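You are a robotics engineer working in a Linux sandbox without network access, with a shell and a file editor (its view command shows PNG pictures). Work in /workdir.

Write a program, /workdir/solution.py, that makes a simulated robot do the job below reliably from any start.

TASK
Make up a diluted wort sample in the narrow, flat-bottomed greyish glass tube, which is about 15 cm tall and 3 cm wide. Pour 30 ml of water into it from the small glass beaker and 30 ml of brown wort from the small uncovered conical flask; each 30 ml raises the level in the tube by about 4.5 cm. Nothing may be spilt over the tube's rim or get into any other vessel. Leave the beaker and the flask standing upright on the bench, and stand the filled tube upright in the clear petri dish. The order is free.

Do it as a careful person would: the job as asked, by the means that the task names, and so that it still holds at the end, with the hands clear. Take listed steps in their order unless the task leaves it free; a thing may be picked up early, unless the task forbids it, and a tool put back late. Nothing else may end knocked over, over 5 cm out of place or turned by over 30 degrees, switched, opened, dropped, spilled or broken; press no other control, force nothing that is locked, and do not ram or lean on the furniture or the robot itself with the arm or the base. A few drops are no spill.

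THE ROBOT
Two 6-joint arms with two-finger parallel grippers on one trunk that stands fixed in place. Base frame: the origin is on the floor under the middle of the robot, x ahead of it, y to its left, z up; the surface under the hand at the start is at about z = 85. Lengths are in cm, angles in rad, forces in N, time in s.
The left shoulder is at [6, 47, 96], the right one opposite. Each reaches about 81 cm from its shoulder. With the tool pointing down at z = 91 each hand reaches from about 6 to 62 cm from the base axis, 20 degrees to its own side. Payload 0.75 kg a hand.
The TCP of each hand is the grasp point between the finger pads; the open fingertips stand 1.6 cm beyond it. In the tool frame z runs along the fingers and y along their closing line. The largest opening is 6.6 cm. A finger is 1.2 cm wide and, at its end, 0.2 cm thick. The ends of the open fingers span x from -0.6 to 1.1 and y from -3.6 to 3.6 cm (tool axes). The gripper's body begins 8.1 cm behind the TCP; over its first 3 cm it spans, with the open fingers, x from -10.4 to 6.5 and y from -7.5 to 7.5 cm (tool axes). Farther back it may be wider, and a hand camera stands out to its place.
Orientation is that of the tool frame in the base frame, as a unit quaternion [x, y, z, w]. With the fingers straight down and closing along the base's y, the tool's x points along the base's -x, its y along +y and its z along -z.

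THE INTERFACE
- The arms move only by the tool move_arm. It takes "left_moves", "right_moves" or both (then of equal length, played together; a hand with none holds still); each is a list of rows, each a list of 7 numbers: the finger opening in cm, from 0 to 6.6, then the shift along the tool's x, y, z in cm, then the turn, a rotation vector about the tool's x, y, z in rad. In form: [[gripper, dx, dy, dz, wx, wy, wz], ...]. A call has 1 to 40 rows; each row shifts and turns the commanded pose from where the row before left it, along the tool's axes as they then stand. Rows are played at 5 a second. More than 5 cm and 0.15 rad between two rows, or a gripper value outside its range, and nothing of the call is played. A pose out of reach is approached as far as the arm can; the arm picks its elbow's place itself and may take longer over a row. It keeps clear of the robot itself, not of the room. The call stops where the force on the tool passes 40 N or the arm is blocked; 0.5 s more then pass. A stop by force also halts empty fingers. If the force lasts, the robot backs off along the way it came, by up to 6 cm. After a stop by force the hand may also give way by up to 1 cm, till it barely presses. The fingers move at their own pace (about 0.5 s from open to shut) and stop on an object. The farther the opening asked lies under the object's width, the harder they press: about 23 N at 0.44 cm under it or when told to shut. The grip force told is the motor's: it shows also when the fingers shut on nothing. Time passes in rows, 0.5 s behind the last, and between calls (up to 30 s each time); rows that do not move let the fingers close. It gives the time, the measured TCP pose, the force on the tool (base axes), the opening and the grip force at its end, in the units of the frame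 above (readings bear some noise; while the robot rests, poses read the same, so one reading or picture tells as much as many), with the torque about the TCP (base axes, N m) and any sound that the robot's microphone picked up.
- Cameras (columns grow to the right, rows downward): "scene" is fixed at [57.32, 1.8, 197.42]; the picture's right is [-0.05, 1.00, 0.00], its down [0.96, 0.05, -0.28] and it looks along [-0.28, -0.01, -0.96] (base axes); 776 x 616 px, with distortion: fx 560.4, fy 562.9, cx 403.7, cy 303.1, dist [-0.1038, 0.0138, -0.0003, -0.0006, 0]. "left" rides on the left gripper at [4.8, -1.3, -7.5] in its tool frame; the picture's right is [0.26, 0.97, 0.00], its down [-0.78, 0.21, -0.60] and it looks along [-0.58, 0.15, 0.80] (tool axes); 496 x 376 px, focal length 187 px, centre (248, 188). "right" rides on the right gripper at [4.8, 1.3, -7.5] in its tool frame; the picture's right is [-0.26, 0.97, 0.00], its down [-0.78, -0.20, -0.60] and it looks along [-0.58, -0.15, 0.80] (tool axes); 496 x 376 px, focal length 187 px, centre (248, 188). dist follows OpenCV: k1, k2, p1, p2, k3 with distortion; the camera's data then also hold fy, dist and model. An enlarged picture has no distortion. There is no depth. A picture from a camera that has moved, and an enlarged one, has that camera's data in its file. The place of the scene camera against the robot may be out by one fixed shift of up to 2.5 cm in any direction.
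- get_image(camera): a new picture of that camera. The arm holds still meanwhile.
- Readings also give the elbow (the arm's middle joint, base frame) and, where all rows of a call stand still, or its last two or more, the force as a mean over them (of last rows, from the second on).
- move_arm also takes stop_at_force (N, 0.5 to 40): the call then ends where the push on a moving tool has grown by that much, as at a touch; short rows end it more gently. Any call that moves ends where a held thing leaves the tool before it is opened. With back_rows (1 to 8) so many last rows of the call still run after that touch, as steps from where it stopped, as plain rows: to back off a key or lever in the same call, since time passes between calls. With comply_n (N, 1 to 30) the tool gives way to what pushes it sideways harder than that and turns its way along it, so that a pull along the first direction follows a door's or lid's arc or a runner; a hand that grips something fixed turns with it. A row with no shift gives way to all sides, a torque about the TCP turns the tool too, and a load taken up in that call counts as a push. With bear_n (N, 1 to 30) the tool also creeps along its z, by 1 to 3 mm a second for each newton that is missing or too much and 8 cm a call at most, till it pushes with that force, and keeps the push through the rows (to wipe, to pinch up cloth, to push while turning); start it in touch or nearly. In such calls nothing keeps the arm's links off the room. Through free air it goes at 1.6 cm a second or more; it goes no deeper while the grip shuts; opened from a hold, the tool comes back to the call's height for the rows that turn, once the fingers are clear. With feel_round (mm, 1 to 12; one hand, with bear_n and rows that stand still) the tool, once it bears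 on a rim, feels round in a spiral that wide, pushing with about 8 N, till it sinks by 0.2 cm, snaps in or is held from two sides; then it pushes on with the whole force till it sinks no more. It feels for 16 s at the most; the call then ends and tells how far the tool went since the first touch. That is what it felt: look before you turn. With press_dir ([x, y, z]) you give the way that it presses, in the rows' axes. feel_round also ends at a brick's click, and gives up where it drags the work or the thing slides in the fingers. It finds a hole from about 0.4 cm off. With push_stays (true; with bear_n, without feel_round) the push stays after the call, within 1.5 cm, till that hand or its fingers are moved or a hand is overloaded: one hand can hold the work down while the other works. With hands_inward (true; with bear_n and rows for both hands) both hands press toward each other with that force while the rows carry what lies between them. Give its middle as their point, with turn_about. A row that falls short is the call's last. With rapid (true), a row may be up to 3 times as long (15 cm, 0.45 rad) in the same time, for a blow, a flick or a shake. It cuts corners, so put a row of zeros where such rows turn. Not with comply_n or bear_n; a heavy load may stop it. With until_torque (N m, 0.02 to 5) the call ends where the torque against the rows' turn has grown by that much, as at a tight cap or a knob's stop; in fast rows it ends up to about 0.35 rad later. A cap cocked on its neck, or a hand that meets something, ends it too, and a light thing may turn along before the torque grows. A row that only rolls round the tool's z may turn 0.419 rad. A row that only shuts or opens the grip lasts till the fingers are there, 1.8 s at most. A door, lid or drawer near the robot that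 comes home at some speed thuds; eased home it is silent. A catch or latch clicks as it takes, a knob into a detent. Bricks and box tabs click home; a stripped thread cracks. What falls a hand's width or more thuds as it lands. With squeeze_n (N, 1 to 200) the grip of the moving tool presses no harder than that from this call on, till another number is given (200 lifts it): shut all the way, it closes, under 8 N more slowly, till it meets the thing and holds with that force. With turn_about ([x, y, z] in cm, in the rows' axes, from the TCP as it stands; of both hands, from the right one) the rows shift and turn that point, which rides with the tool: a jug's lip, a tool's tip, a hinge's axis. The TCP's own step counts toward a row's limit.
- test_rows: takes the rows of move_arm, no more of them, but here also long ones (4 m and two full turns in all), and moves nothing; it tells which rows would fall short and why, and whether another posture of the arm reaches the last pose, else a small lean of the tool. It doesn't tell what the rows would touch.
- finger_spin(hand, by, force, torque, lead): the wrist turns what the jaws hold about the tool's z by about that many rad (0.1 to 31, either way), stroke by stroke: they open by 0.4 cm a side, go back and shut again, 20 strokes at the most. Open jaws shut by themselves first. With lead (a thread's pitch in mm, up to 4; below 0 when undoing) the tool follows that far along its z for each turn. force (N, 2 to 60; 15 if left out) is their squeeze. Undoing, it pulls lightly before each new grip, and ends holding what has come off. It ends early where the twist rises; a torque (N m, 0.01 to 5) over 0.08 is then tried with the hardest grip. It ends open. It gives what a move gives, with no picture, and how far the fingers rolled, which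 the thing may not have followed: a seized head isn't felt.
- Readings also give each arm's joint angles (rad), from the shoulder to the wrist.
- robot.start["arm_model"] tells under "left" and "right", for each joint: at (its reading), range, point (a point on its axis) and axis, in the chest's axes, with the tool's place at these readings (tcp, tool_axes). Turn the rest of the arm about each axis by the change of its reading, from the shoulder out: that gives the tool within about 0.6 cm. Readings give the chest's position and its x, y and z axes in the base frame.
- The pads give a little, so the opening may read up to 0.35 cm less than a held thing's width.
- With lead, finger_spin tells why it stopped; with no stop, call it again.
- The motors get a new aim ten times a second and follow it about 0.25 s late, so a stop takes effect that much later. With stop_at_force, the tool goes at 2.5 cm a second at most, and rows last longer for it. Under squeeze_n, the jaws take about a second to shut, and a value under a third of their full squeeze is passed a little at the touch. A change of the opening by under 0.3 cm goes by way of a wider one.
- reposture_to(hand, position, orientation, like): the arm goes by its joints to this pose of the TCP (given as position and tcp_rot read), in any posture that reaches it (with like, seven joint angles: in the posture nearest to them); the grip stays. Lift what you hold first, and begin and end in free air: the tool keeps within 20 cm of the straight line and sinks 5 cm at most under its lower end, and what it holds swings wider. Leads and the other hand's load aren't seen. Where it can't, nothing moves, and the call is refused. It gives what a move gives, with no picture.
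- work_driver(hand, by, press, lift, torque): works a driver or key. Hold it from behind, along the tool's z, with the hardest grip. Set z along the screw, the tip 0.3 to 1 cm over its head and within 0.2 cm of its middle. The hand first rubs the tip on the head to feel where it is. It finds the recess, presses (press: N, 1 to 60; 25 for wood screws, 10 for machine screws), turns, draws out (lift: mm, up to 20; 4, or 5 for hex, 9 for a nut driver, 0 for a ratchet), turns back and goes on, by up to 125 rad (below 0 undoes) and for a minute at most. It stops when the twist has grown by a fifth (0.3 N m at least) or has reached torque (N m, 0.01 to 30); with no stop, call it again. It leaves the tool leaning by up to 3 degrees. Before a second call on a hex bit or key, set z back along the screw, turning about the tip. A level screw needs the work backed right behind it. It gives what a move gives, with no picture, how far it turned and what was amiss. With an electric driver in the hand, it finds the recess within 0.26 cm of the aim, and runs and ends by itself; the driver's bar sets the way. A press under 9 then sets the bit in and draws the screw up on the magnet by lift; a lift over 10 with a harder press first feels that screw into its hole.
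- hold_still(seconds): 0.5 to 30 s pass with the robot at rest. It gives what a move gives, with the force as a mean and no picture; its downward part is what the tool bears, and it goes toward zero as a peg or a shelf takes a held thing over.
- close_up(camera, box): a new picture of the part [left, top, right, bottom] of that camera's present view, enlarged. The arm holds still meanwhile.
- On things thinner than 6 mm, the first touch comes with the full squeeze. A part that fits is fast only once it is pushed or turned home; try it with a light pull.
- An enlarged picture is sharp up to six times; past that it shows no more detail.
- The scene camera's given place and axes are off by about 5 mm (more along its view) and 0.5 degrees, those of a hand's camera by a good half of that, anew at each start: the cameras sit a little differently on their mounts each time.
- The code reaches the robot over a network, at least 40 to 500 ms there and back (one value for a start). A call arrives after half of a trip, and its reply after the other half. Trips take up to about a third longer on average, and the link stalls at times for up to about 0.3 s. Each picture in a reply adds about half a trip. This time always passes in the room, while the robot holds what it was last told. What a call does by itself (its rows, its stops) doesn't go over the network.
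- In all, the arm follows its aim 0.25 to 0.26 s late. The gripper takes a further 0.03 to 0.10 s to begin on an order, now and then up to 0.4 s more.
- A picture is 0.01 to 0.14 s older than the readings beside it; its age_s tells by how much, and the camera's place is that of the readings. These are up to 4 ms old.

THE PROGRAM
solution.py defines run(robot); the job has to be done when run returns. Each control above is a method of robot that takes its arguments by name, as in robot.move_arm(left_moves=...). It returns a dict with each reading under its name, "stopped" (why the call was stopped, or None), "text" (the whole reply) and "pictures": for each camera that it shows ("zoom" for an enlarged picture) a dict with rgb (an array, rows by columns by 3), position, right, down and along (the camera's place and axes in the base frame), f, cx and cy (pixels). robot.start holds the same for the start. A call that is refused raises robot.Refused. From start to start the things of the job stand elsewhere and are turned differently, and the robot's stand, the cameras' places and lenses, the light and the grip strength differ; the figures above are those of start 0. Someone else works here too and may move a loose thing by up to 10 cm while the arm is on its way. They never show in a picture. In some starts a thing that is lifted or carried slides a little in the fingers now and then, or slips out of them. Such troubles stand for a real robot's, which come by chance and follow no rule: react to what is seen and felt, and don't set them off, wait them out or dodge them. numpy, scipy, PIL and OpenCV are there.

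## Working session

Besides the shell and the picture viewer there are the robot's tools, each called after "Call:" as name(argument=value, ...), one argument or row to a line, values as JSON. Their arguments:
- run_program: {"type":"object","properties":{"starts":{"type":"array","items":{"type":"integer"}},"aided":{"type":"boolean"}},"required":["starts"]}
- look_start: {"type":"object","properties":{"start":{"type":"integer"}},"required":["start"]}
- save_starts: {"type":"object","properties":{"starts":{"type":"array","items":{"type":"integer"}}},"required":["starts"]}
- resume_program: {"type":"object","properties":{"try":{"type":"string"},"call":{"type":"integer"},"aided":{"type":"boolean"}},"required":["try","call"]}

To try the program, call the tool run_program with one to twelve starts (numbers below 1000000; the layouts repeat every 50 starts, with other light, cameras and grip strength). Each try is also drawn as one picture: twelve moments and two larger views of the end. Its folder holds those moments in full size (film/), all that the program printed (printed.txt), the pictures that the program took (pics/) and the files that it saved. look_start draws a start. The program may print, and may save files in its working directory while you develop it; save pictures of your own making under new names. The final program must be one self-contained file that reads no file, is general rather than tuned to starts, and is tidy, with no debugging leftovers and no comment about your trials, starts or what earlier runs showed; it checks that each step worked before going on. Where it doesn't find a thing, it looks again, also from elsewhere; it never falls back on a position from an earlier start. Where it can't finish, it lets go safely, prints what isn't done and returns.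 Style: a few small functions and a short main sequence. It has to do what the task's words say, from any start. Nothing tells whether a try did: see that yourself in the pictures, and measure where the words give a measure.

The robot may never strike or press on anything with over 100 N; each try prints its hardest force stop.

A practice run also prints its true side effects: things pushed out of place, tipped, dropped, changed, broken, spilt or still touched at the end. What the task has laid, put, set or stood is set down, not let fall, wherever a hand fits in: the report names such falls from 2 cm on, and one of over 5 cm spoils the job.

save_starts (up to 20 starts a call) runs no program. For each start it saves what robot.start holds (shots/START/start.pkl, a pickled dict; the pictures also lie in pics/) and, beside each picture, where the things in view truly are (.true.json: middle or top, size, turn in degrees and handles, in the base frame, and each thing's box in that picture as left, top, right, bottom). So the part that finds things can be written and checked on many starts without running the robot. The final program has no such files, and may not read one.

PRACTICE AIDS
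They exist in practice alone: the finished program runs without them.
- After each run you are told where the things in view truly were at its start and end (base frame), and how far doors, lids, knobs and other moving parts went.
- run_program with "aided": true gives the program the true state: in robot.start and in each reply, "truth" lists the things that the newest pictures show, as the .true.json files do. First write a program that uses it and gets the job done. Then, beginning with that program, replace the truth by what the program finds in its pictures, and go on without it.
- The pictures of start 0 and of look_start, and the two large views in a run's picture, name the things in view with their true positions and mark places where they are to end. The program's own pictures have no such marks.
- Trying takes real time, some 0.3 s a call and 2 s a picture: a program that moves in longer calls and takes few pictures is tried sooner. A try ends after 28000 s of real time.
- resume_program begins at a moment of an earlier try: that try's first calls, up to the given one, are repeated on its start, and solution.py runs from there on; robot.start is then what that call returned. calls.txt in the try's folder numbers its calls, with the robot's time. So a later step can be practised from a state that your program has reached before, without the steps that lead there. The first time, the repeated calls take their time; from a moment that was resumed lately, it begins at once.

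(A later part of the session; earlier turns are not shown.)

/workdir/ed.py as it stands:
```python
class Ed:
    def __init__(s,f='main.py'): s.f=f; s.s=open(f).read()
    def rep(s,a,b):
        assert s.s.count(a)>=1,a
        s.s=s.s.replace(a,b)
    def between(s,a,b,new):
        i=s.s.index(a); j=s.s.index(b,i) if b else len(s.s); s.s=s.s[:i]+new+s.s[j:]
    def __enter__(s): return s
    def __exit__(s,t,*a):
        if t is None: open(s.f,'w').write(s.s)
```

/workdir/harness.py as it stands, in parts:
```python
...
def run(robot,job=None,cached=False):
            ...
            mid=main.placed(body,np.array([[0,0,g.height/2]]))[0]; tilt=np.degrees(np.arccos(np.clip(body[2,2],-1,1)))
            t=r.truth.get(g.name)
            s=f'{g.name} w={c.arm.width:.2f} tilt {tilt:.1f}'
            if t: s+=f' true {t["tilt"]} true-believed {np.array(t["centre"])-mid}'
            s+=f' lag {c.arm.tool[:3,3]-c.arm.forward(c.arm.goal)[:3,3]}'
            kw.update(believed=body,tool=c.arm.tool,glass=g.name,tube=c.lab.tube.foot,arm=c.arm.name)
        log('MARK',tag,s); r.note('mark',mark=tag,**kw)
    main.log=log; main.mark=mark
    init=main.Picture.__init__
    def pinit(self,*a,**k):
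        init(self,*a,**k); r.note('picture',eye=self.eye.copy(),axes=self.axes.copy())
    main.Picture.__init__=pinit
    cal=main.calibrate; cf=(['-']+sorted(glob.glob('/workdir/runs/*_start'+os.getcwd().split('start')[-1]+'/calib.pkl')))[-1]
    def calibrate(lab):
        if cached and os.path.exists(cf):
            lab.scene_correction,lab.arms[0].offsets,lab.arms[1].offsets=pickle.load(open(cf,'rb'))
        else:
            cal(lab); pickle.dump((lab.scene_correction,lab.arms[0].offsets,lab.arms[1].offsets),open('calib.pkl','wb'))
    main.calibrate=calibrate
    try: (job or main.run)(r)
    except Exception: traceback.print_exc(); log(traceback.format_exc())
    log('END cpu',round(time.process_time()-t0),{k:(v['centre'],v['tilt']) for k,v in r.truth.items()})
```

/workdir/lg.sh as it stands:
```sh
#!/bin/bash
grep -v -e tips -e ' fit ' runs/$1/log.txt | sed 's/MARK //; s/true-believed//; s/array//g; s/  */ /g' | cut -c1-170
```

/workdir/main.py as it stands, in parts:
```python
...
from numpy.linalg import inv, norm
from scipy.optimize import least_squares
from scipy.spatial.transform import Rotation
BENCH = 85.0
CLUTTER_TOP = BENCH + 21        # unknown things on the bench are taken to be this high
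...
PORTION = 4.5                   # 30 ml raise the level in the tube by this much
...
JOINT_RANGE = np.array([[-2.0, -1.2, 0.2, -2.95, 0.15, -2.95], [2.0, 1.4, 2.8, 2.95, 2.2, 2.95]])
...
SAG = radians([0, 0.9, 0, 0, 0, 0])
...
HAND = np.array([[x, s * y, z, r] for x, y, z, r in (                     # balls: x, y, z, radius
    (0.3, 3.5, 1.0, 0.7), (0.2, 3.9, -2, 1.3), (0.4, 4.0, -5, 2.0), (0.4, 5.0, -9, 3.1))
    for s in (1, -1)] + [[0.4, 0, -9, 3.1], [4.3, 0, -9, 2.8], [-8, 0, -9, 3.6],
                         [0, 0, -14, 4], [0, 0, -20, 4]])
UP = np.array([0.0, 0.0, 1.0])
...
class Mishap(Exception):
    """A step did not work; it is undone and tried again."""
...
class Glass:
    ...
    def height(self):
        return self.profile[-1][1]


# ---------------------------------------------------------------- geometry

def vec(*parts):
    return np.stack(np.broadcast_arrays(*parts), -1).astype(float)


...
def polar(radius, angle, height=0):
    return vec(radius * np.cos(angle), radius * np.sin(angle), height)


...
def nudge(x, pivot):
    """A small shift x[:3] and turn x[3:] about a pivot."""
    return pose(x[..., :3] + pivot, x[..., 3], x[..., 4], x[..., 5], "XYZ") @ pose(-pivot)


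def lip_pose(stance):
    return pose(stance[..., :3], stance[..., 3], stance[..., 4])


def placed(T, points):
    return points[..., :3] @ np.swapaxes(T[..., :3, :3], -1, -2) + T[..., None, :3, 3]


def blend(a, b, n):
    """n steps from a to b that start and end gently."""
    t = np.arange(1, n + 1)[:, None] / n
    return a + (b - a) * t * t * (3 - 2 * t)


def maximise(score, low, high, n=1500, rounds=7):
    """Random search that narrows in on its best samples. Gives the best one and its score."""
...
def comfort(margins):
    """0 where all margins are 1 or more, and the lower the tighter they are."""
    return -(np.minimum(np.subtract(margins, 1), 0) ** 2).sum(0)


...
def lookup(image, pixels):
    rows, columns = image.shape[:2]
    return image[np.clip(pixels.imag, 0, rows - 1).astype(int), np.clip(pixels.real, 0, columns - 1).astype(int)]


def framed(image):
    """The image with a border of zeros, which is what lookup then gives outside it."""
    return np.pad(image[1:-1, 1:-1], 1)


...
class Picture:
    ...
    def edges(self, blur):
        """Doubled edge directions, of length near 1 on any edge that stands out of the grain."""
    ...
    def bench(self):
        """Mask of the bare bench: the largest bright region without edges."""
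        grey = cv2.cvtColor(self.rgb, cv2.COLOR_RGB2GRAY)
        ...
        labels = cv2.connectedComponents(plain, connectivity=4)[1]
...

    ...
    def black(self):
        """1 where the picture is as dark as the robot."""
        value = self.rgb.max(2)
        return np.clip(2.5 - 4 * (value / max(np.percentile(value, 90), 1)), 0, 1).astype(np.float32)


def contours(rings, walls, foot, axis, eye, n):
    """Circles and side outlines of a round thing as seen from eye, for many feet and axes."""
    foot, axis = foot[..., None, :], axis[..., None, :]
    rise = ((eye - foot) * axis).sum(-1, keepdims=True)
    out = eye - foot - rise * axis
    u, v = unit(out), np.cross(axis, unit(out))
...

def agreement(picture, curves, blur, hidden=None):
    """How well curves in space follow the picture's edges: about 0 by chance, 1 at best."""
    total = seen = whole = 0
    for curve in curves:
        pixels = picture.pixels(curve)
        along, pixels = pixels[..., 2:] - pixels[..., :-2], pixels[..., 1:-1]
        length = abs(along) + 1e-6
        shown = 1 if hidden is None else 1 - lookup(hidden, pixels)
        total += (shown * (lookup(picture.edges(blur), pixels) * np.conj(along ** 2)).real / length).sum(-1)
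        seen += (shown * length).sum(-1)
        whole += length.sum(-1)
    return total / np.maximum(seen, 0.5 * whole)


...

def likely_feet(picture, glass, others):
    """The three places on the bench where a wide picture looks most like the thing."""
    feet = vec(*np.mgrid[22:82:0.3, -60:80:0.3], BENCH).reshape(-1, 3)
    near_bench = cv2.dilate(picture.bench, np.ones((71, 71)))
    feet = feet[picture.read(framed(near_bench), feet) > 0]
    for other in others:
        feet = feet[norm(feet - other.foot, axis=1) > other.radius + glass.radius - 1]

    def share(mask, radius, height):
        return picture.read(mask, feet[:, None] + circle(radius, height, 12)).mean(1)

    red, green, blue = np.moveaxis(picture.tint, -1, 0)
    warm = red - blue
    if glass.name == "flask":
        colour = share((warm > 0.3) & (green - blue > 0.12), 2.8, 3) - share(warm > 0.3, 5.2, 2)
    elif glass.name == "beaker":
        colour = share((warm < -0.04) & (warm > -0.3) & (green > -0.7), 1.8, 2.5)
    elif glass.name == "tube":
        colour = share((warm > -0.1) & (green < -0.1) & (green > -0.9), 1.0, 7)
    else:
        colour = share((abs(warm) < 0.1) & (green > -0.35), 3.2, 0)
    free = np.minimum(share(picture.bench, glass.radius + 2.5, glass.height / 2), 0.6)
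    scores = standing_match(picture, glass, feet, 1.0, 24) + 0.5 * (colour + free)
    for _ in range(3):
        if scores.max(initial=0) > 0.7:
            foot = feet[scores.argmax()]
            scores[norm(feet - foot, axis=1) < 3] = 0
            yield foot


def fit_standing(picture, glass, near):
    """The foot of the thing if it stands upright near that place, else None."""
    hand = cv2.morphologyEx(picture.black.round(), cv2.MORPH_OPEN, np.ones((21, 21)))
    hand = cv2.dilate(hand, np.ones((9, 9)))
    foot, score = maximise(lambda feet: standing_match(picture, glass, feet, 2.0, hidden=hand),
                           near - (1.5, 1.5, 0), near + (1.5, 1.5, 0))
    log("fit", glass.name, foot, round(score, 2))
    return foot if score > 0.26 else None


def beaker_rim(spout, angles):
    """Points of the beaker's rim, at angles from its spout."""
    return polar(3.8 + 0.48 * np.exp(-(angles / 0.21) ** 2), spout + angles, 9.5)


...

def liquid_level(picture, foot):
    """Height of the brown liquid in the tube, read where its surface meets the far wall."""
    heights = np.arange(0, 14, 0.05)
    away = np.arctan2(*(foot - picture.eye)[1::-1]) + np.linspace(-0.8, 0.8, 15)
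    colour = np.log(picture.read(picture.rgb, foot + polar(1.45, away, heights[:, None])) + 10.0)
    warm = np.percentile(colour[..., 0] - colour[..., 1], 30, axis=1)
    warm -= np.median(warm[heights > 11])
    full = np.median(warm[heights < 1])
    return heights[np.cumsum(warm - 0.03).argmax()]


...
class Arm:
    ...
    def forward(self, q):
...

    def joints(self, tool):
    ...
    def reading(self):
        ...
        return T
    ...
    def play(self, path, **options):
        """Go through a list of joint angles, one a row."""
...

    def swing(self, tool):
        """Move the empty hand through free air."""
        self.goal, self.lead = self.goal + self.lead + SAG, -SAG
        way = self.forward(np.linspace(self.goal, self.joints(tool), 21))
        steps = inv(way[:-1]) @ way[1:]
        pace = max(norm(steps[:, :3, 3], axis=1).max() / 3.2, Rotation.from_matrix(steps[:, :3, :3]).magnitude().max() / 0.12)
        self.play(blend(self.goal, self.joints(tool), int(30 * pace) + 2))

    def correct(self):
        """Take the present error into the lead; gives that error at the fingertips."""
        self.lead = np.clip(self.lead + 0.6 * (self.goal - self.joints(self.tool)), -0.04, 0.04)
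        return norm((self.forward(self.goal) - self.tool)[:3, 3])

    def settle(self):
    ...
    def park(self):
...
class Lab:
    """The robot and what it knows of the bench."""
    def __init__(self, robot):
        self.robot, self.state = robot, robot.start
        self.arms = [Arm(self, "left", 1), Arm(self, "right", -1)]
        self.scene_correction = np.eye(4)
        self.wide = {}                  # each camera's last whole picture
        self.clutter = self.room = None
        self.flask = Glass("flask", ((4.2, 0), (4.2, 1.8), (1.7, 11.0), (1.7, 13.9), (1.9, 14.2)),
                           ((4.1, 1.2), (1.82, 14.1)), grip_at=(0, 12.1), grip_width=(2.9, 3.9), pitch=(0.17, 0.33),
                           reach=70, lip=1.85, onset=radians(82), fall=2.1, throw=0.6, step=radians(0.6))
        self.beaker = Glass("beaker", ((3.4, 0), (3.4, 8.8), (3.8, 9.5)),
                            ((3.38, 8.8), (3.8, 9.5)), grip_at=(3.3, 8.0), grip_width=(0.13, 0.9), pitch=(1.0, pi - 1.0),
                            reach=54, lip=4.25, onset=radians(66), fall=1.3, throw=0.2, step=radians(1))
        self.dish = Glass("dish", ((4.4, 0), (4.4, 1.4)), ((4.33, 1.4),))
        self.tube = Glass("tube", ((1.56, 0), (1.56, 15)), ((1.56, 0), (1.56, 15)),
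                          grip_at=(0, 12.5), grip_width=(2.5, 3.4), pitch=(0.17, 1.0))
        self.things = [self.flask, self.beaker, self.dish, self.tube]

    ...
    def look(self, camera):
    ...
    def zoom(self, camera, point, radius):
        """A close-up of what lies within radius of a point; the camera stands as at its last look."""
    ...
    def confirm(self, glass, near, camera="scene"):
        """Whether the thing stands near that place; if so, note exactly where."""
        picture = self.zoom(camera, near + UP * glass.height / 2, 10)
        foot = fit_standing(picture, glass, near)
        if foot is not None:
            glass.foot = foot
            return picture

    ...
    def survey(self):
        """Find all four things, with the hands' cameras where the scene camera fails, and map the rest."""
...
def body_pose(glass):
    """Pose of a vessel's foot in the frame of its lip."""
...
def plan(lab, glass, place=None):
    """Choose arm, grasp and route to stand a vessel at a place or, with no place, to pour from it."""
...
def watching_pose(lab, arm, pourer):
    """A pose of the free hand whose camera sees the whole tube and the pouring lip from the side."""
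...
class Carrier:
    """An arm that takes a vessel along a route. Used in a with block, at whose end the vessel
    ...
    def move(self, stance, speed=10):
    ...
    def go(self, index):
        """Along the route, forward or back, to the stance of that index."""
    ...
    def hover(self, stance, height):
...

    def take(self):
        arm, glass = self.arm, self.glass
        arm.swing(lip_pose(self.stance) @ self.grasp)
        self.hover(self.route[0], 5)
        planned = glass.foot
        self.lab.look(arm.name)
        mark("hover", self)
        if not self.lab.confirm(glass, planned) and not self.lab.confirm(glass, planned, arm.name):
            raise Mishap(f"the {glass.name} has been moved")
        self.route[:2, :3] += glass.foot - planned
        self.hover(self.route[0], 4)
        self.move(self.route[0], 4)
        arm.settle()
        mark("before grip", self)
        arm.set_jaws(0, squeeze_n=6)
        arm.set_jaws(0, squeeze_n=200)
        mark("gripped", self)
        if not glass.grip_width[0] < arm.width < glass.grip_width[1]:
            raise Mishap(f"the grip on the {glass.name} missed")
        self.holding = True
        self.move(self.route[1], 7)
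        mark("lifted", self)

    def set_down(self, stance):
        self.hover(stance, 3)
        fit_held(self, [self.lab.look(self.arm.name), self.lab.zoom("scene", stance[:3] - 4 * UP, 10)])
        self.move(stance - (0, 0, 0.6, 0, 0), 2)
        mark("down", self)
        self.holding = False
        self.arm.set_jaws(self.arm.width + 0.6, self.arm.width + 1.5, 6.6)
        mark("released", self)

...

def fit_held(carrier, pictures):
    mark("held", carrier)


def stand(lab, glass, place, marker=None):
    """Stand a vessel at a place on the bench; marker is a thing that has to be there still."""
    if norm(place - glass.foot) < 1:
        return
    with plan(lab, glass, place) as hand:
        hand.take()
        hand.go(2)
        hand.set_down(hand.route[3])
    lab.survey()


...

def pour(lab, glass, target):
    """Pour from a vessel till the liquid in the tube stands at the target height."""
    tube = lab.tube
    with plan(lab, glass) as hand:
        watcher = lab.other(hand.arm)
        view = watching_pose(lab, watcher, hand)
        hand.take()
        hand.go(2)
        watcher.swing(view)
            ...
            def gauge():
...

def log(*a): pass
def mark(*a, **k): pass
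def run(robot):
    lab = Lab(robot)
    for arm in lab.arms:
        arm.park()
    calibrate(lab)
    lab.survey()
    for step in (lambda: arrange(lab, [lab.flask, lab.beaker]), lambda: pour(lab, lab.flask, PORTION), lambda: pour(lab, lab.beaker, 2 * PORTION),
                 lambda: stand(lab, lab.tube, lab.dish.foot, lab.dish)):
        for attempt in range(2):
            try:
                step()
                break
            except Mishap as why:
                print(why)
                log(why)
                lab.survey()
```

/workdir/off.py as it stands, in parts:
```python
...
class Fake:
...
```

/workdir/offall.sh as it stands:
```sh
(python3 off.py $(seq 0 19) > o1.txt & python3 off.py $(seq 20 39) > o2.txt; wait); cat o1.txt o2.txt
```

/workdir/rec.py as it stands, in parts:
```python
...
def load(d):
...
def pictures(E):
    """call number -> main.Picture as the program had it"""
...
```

View /workdir/m.png

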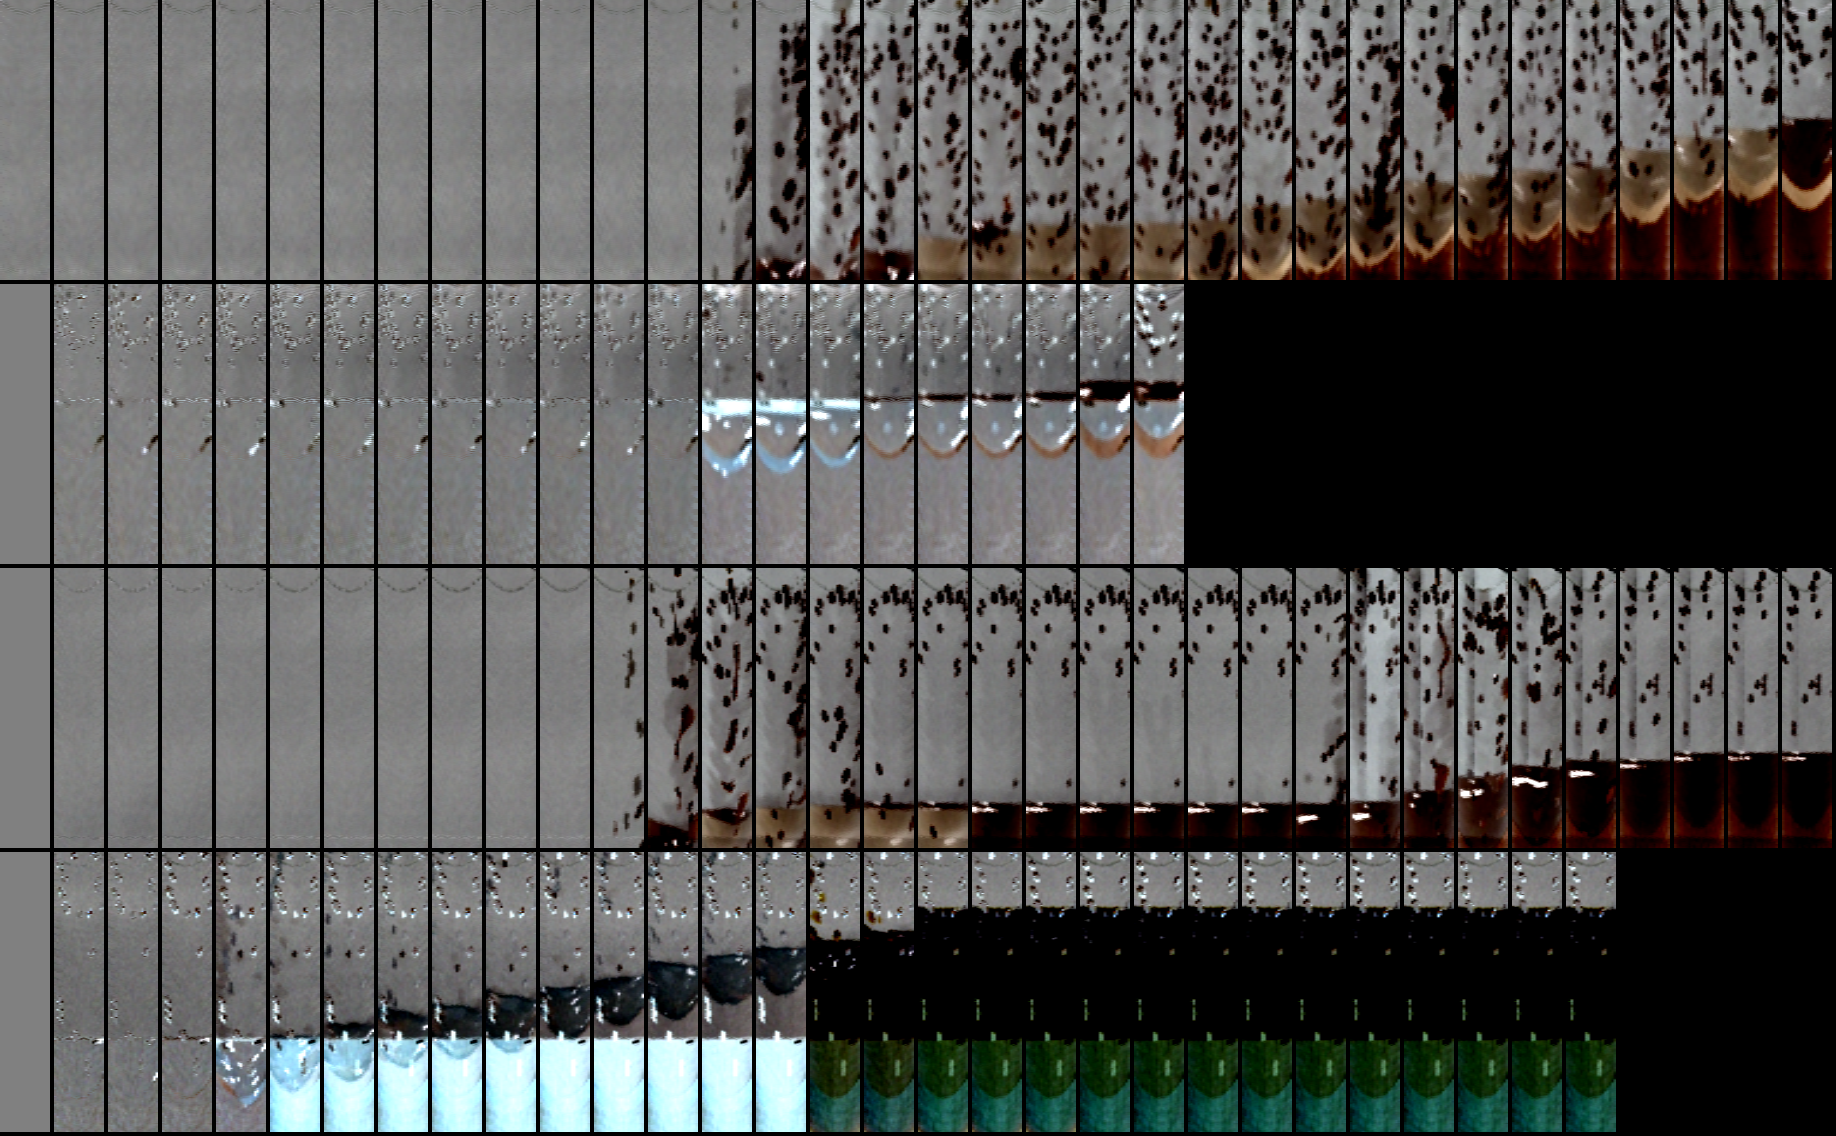

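```bash
cd /workdir && cp main.py main_v2.py && python3 - <<'EOF'
from ed import Ed
with Ed() as e:
    e.rep('''        return np.clip(2.5 - 4 * (value / max(np.percentile(value, 90), 1)), 0, 1).astype(np.float32)
''','''        return np.clip(2.5 - 4 * (value / max(np.percentile(value, 90), 1)), 0, 1).astype(np.float32)

    @cached_property
    def shown(self):
        """0 where the robot is in the way."""
        robot = cv2.morphologyEx(self.black.round(), cv2.MORPH_OPEN, np.ones((21, 21)))
        return framed(1 - cv2.dilate(robot, np.ones((9, 9))))
''')
    e.between("def agreement(","def likely_feet",'''def agreement(picture, curves, blur, masked=False):
    """How well curves in space follow the picture's edges: about 0 by chance, 1 at best."""
    total = seen = whole = 0
    for curve in curves:
        pixels = picture.pixels(curve)
        along, pixels = pixels[..., 2:] - pixels[..., :-2], pixels[..., 1:-1]
        length = abs(along) + 1e-6
        shown = lookup(picture.shown, pixels) if masked else 1
        total += (shown * (lookup(picture.edges(blur), pixels) * np.conj(along ** 2)).real / length).sum(-1)
        seen += (shown * length).sum(-1)
        whole += length.sum(-1)
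    return total / np.maximum(seen, 0.5 * whole)


def standing_match(picture, glass, feet, blur, n=60, masked=False):
    walls = glass.profile if glass.name == "tube" or picture.eye[2] < BENCH + 50 else ()
    return agreement(picture, contours(glass.rings, walls, feet, UP, picture.eye, n), blur, masked)


''')
    e.between("def fit_standing(","def beaker_rim",'''def fit_standing(picture, glass, near, depth=0.0):
    """The foot of the thing if it stands upright near that place, else None."""
    foot, score = maximise(lambda feet: standing_match(picture, glass, feet, 2.0, masked=True),
                           near - (1.5, 1.5, depth), near + (1.5, 1.5, depth), 4000)
    log("fit", glass.name, foot, round(score, 2))
    return foot if score > 0.26 else None


def fit_held(pictures, glass, body):
    """The true pose of a vessel that is held at about the pose body."""
    pivot = vec(-glass.grip_at[0], 0, glass.grip_at[1])
    reach = np.array([0.8, 1.5, 1.5, 0.3, 0.1, 0])

    def match(x, blur):
        T = body @ nudge(x, pivot)
        views = [agreement(picture, contours((glass.profile[0], glass.rings[-1]), glass.profile, T[:, :3, 3],
                                             T[:, :3, 2], picture.eye, 48), blur) for picture in pictures]
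        return np.mean(views, 0) * (1 - 0.1 * ((x[:, :5] / reach[:5]) ** 2).sum(1))

    rough, _ = maximise(lambda x: match(x, 5.0), -reach, reach, 4000)
    fits = [maximise(lambda x: match(x, 2.0), x0 - reach / 3, x0 + reach / 3) for x0 in (0 * rough, rough)]
    x, score = max(fits, key=lambda fit: fit[1])
    log("heldfit", x[:3], np.degrees(x[3:5]), [round(float(f[1]), 2) for f in fits])
    return body @ nudge(x, pivot)


''')
    e.between("def liquid_level(","# ------------------------------------------------------","")
    e.between("    def swing(","    def correct(",'''    def safest_way(self, end):
        """Joint angles from here to the end, arched as much as it takes to pass over the bench."""
        t = np.linspace(0, 1, 21)[:, None]
        arches = np.arange(0, 1, 0.1)[:, None, None]
        ways = self.goal + t * (end - self.goal) - arches * np.sin(pi * t) * (0, 1, 0, 0, 0, 0)
        hand, other = placed(self.forward(ways), HAND), placed(self.lab.other(self).tool, HAND)
        apart = (norm(hand[..., None, :] - other, axis=-1) - HAND[:, 3:] - HAND[:, 3]).min((-1, -2))
        margins = [((hand[..., 2] - HAND[:, 3]).min(-1) - CLUTTER_TOP) / 5, apart / 4,
                   (ways[..., 1] - JOINT_RANGE[0, 1]) / 0.1]
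        return ways[(comfort(margins).sum(1) - 0.1 * arches.ravel()).argmax()]

    def swing(self, tool):
        """Move the empty hand through free air."""
        self.goal, self.lead = self.goal + self.lead + SAG, -SAG
        way = self.safest_way(self.joints(tool))
        steps = inv(self.forward(way[:-1])) @ self.forward(way[1:])
        rows = np.maximum(norm(steps[:, :3, 3], axis=1) / 3, Rotation.from_matrix(steps[:, :3, :3]).magnitude() / 0.11)
        rows = np.r_[0, np.cumsum(rows + 1e-3)]
        self.play(interp1d(rows / rows[-1], way, axis=0)(blend(0, 1, int(1.5 * rows[-1]) + 2).ravel()))

    def rest(self):
        """Take the push against friction off the joints, so that they don't creep on."""
        self.sense, self.aim = np.zeros(6), self.goal + self.lead
        self.play([self.goal])

''')
    e.rep("from scipy.optimize","from scipy.interpolate import interp1d\nfrom scipy.optimize")
    e.rep("fall=2.1, throw=0.6","fall=1.9, throw=0.85"); e.rep("fall=1.3, throw=0.2","fall=1.2, throw=0.65")
    e.rep("""        self.clutter = self.room = None
""","""        self.clutter = self.room = None
        self.level = 0.0                # of the liquid in the tube
""")
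    e.rep("""        foot = fit_standing(picture, glass, near)
        if foot is not None:
            glass.foot = foot
""","""        foot = fit_standing(picture, glass, near, 0 if camera == "scene" else 0.7)
        if foot is not None:
            glass.foot = vec(*foot[:2], BENCH)
""")
    e.rep("if not self.lab.confirm(glass, planned) and not self.lab.confirm(glass, planned, arm.name):","if not self.lab.confirm(glass, planned, arm.name) and not self.lab.confirm(glass, planned):")
    e.rep("""        fit_held(self, [self.lab.look(self.arm.name), self.lab.zoom("scene", stance[:3] - 4 * UP, 10)])
        self.move(stance - (0, 0, 0.6, 0, 0), 2)
""","""        self.measure([self.lab.look(self.arm.name)])
        self.hover(stance, 1.5)
        self.move(stance - (0, 0, 0.5, 0, 0), 2)
""")
    e.rep("""    def take(self):""",'''    def measure(self, pictures):
        """See how the vessel sits in the fingers now, and move the hand to make up for it."""
        mark("held", self)
        tool, body = self.arm.tool, body_pose(self.glass)
        self.grasp = body @ inv(fit_held(pictures, self.glass, tool @ inv(self.grasp) @ body)) @ tool
        self.arm.play(blend(self.arm.goal, self.arm.joints(lip_pose(self.stance) @ self.grasp), 8))
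        mark("measured", self)

    def take(self):''')
    e.between("def fit_held(carrier","def stand(lab",'''class Gauge:
    """The free hand's camera, set to watch the tube from the side. It parks at the end of a with block."""

    def __init__(self, lab, pourer):
        self.lab, self.arm = lab, lab.other(pourer.arm)
        self.post = watching_pose(lab, self.arm, pourer)
        self.shift, self.before = np.zeros(3), None

    def view(self):
        picture = self.lab.zoom(self.arm.name, self.lab.tube.foot + 12.5 * UP, 11)
        picture.eye += self.shift
        return picture

    def take_post(self):
        self.arm.swing(self.post)
        self.arm.rest()
        self.lab.look(self.arm.name)
        seen = fit_standing(self.view(), self.lab.tube, self.lab.tube.foot, 1.2)
        if seen is None:
            raise Mishap("the tube has been moved")
        self.shift = self.lab.tube.foot - seen

    def far_wall(self):
        """Log blue light from the inside of the tube's far wall, a row for each 0.05 cm of height."""
        picture, foot = self.view(), self.lab.tube.foot
        away = np.arctan2(*(foot - picture.eye)[1::-1]) + np.linspace(-0.9, 0.9, 21)
        blue = cv2.GaussianBlur(picture.rgb[..., 2].astype(np.float32), (0, 0), 1)
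        return np.log(picture.read(blue, foot + polar(1.45, away, np.arange(0, 14, 0.05)[:, None])) + 10)

    def read(self):
        """The level in the tube: the top of what has grown darker since the first reading."""
        wall = self.far_wall()
        self.before = wall if self.before is None else self.before
        change = wall - self.before
        darker = (change < np.percentile(change[-60:], 65) - 0.07).mean(1)
        edge = np.convolve(darker, np.repeat([-1, 1], 12) / 12, "same")[:240]
        if edge.max() > 0.5:
            self.lab.level = 0.05 * edge.argmax()
        return self.lab.level

    def __enter__(self):
        return self

    def __exit__(self, *error):
        self.arm.park()


''')
    e.between("def pour(lab","def log(",'''def trickle(hand, gauge, tilt, target):
    """Tilt on from that angle, slowly, till the level is about to reach the target; gives the last angle."""
    level = hand.lab.level
    while tilt < hand.route[-1, 4]:
        hand.arm.correct()
        hand.move(np.r_[hand.route[-1, :4], tilt], 3)
        before, level = level, gauge.read()
        mark("level %.2f" % level, hand, seen=hand.lab.tube.foot - gauge.shift)
        rise = np.clip(level - before, 0, 0.8)
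        if level + rise > target * (1 - 0.016 * target):        # under the stream the level reads low
            break
        tilt += hand.glass.step * (rise < 0.3)
    hand.move(hand.stance + (0, 0, 0.8, 0, -0.12))
    return tilt


def pour(lab, glass, target):
    """Pour from a vessel till the liquid in the tube stands at the target height."""
    with plan(lab, glass) as hand, Gauge(lab, hand) as gauge:
        hand.take()
        hand.go(2)
        gauge.take_post()
        tilt = glass.onset - 0.1
        for _ in range(3):
            hand.go(3)
            hand.arm.settle()
            hand.arm.rest()
            hand.measure([gauge.view(), lab.zoom("scene", hand.stance[:3] - polar(4, hand.stance[3]), 10)])
            mark("level %.2f" % gauge.read(), hand, seen=lab.tube.foot - gauge.shift)
            tilt = trickle(hand, gauge, tilt, target) - 2 * glass.step
            hand.move(hand.route[3])
            mark("after level %.2f" % gauge.read(), hand, seen=lab.tube.foot - gauge.shift)
            hand.go(2)
            mark("final level %.2f" % gauge.read(), hand, seen=lab.tube.foot - gauge.shift)
            if lab.level > target - 0.6:
                break
    lab.survey()


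''')
    e.rep("lambda: pour(lab, lab.beaker, 2 * PORTION)","lambda: pour(lab, lab.beaker, lab.level + PORTION)")
with Ed('harness.py') as e:
    e.rep("    init=main.Picture.__init__","""    move=main.Carrier.move
    def cmove(self,*a,**k):
        move(self,*a,**k)
        if self.holding: mark('~',self)
    main.Carrier.move=cmove
    init=main.Picture.__init__""")
    e.rep("except Exception: traceback.print_exc(); log(traceback.format_exc())","except Exception as x: print('EXC',repr(x)); log(traceback.format_exc())")
EOF
sed -i "s/-e ' fit '/-e ' fit ' -e 'MARK ~'/" lg.sh
cat > h2.py <<'EOF'
import rec,main as M,numpy as np,off,cam,cv2,sys,time
from main import *
lab=M.Lab(off.Fake(cam.load(0)[0])); L=[]; M.log=lambda *a:L.append(a)
for run in sys.argv[1:]:
  E=rec.load('runs/'+run); P=rec.pictures(E); marks=[e for e in E if e['call']=='mark']
  for i,e in enumerate(marks):
    g=getattr(lab,e['glass']); T=e['believed']; t=e['truth'][g.name]
    if e['mark']=='hover':
        p=P[e['n']](); f=np.r_[t['centre'][:2],85]; x=fit_standing(p,g,np.r_[T[:2,3],85],.7); print('hover',g.name,L[-1][2]-f,L[-1][3],'believed',T[:2,3]-f[:2])
    if e['mark']=='held':
        pour='seen' in marks[i+1]; ps=[P[n]() for n in ((e['n']-2,e['n']) if pour else (e['n']-1,))]
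        if pour: ps[0].eye+=e['tube']-marks[i+1]['seen']
        t0=time.time(); B=fit_held(ps,g,T); d=np.r_[e['tube'][:2]-e['truth']['tube']['centre'][:2],0]*pour
        mid=lambda T:placed(T,np.array([[0,0,g.height/2]]))[0]-d-t['centre']
        print('held',g.name,pour,*L[-1][1:],'err before',mid(T),'after',mid(B),'tilt',np.degrees(np.arccos(B[2,2])).round(1),t['tilt'],round(time.time()-t0,1))
EOF
python3 h2.py 015_start24; sh offall.sh | grep -e = -e FAIL
```

```text
hover tube [-0.22 -0.34 -0.13] 0.6 believed [ 0.15 -0.35]
hover tube [-0.28 -0.35 -0.18] 0.61 believed [ 0.16 -0.28]
held tube False [-0.01 -0.12  0.16] [-1.14 -0.74] [0.58, 0.58] err before [-0.43  0.09 -0.11] after [-0.23 -0.02  0.06] tilt 1.2 1 0.2
hover flask [1.9  0.11 0.16] 0.07 believed [ 0.4  -0.33]
held flask True [-0.33 -0.18  0.18] [ 1.04 -1.23] [0.32, 0.33] err before [ 0.14  0.05 -0.01] after [ 0.04 -0.04  0.26] tilt 69.8 69 0.5
held flask False [-0.46  0.48  0.56] [18.33  5.05] [0.12, 0.19] err before [ 0.49 -0.15 -0.19] after [2.61 0.54 0.65] tilt 19.2 2 0.2
hover beaker [-0.04 -0.   -0.19] 0.57 believed [ 0.29 -0.38]
held beaker True [-0.31  0.25  0.06] [-0.7   2.42] [0.36, 0.37] err before [-0.23  0.27 -0.37] after [ 0.02 -0.02 -0.04] tilt 57.0 57 0.5
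held beaker False [0.04 0.13 0.02] [-1.83  0.93] [0.44, 0.45] err before [-0.05  0.17 -0.23] after [-0.06  0.14 -0.26] tilt 2.4 2 0.3
hover tube [ 0.48 -0.23  0.55] 0.37 believed [ 0.23 -0.2 ]
held tube False [0.02 0.61 0.66] [-9.07  0.63] [0.42, 0.45] err before [ 0.39 -0.2  -0.33] after [ 0.57 -0.22  0.39] tilt 8.8 1 0.2
0 St [45 10] 1.15|tl|fl|w-0.4|bl+1 [1 -0.8 13.3 13.4] -0.51 g1=0.7|w0.3|tr
1 St [48 -11] 0.97|tr|fl|w0.6|br-1 [1 -0.1 17 14.3] -1.07 g0=0.2|w-1.0|tr
2 Sb [38 8] 0.97|bl|St [38 21] 1.17|fl+1 [0.3 -1.6 17 14.6] -0.69 g0=0.3 g1=0.6|w-0.4|bl|w1.5|tl
5 Sb [47 -21] 1.16|br|St [42 -7] 1.16|tl+1 [0.6 0.3 16.7 15.5] -1.02 g1=-0.0|fl+1 [0.3 -0.8 17 16.9] -0.26 g1=0.5|w1.0|br|w-1.2|tl-1 [0.2 0.4 16.2 5.6] -0.63 g1=0.7 g2=0.6
8 St [40 -1] 0.76|tl|fl|w-1.1|br-1 [1.3 0.5 11.4 4 ] -0.61 g0=0.4|w-1.1|tr
10 Sb [42 12] 0.92|bl|St [40 23] 0.92|tl|fl|w-1.1|bl|w1.6|tl-1 [0.2 -0.3 14.8 4 ] -1.06 g1=0.4 g2=0.4
13 St [47 -11] 1.07|tr|fl|w0.5|br+1 [1.4 0.7 5.2 4 ] -0.44 g0=0.7|w-1.9|tr
14 Sb [37 6] 0.8|bl-1 [1 0.6 4 17 ] -0.86 e0=0.5 e1=0.5|St [40 19] 1.17|tl|fl|w-1.1|bl|w0.4|tr-1 [0.3 -0.5 4 15.7] -0.26
17 St [35 20] 1.1|tl|fl+1 [0.3 -0.8 7.5 13.4] -0.49 g0=0.4|w-0.5|bl|w1.1|tl
23 St [45 18] 1.17|tl|fl|w-0.4|bl|w1.4|tl-1 [0.3 0.3 10.2 4.2] -0.65 g1=0.5 g2=0.7
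26 St [44 -9] 1.16|tl|fl|w0.9|br-1 [1.1 2.4 6.1 13.3] -0.49 g1=0.6|w-1.0|tr
30 St [39 4] 1.17|fl+1 [0.3 -1.5 16.8 8.3] -0.42 g0=0.7 g1=0.5|w0.6|bl-1 [2 -0.9 14 15.4] -1.38 g0=-0.1|w1.3|tr
32 St [35 0] 1.01|tl|fl|w-0.5|br-1 [1.6 -1 4 4 ] -1.27 g0=0.5 e1=0.3 e2=0.4|w-1.2|tl
33 St [35 -18] 0.96|tr|fl|w1.0|br-1 [1.1 0.6 17 17 ] -0.41 g0=0.6|w-0.1|tr
34 St [44 19] 1.18|tl|fl+1 [0.3 -0.7 13.2 8.3] -0.74 g1=0.2|w-1.0|bl|w0.3|tl-1 [0.2 -0 16.3 5.3] -0.77 g1=0.5 g2=0.5
36 Sb [44 -30] 1.18|br|St [39 -6] 1.19|tl|fl|w0.6|br|w-1.1|tl+1 [0.2 -0.1 11 4.2] -0.76 g1=0.6 g2=0.6
37 Sb [44 18] 1.14|bl|St [41 5] 1.14|tl|fl+1 [0.2 -1.9 12.8 16 ] -0.38 g0=0.6 g1=0.6|w0.8|bl|w1.1|tr
```

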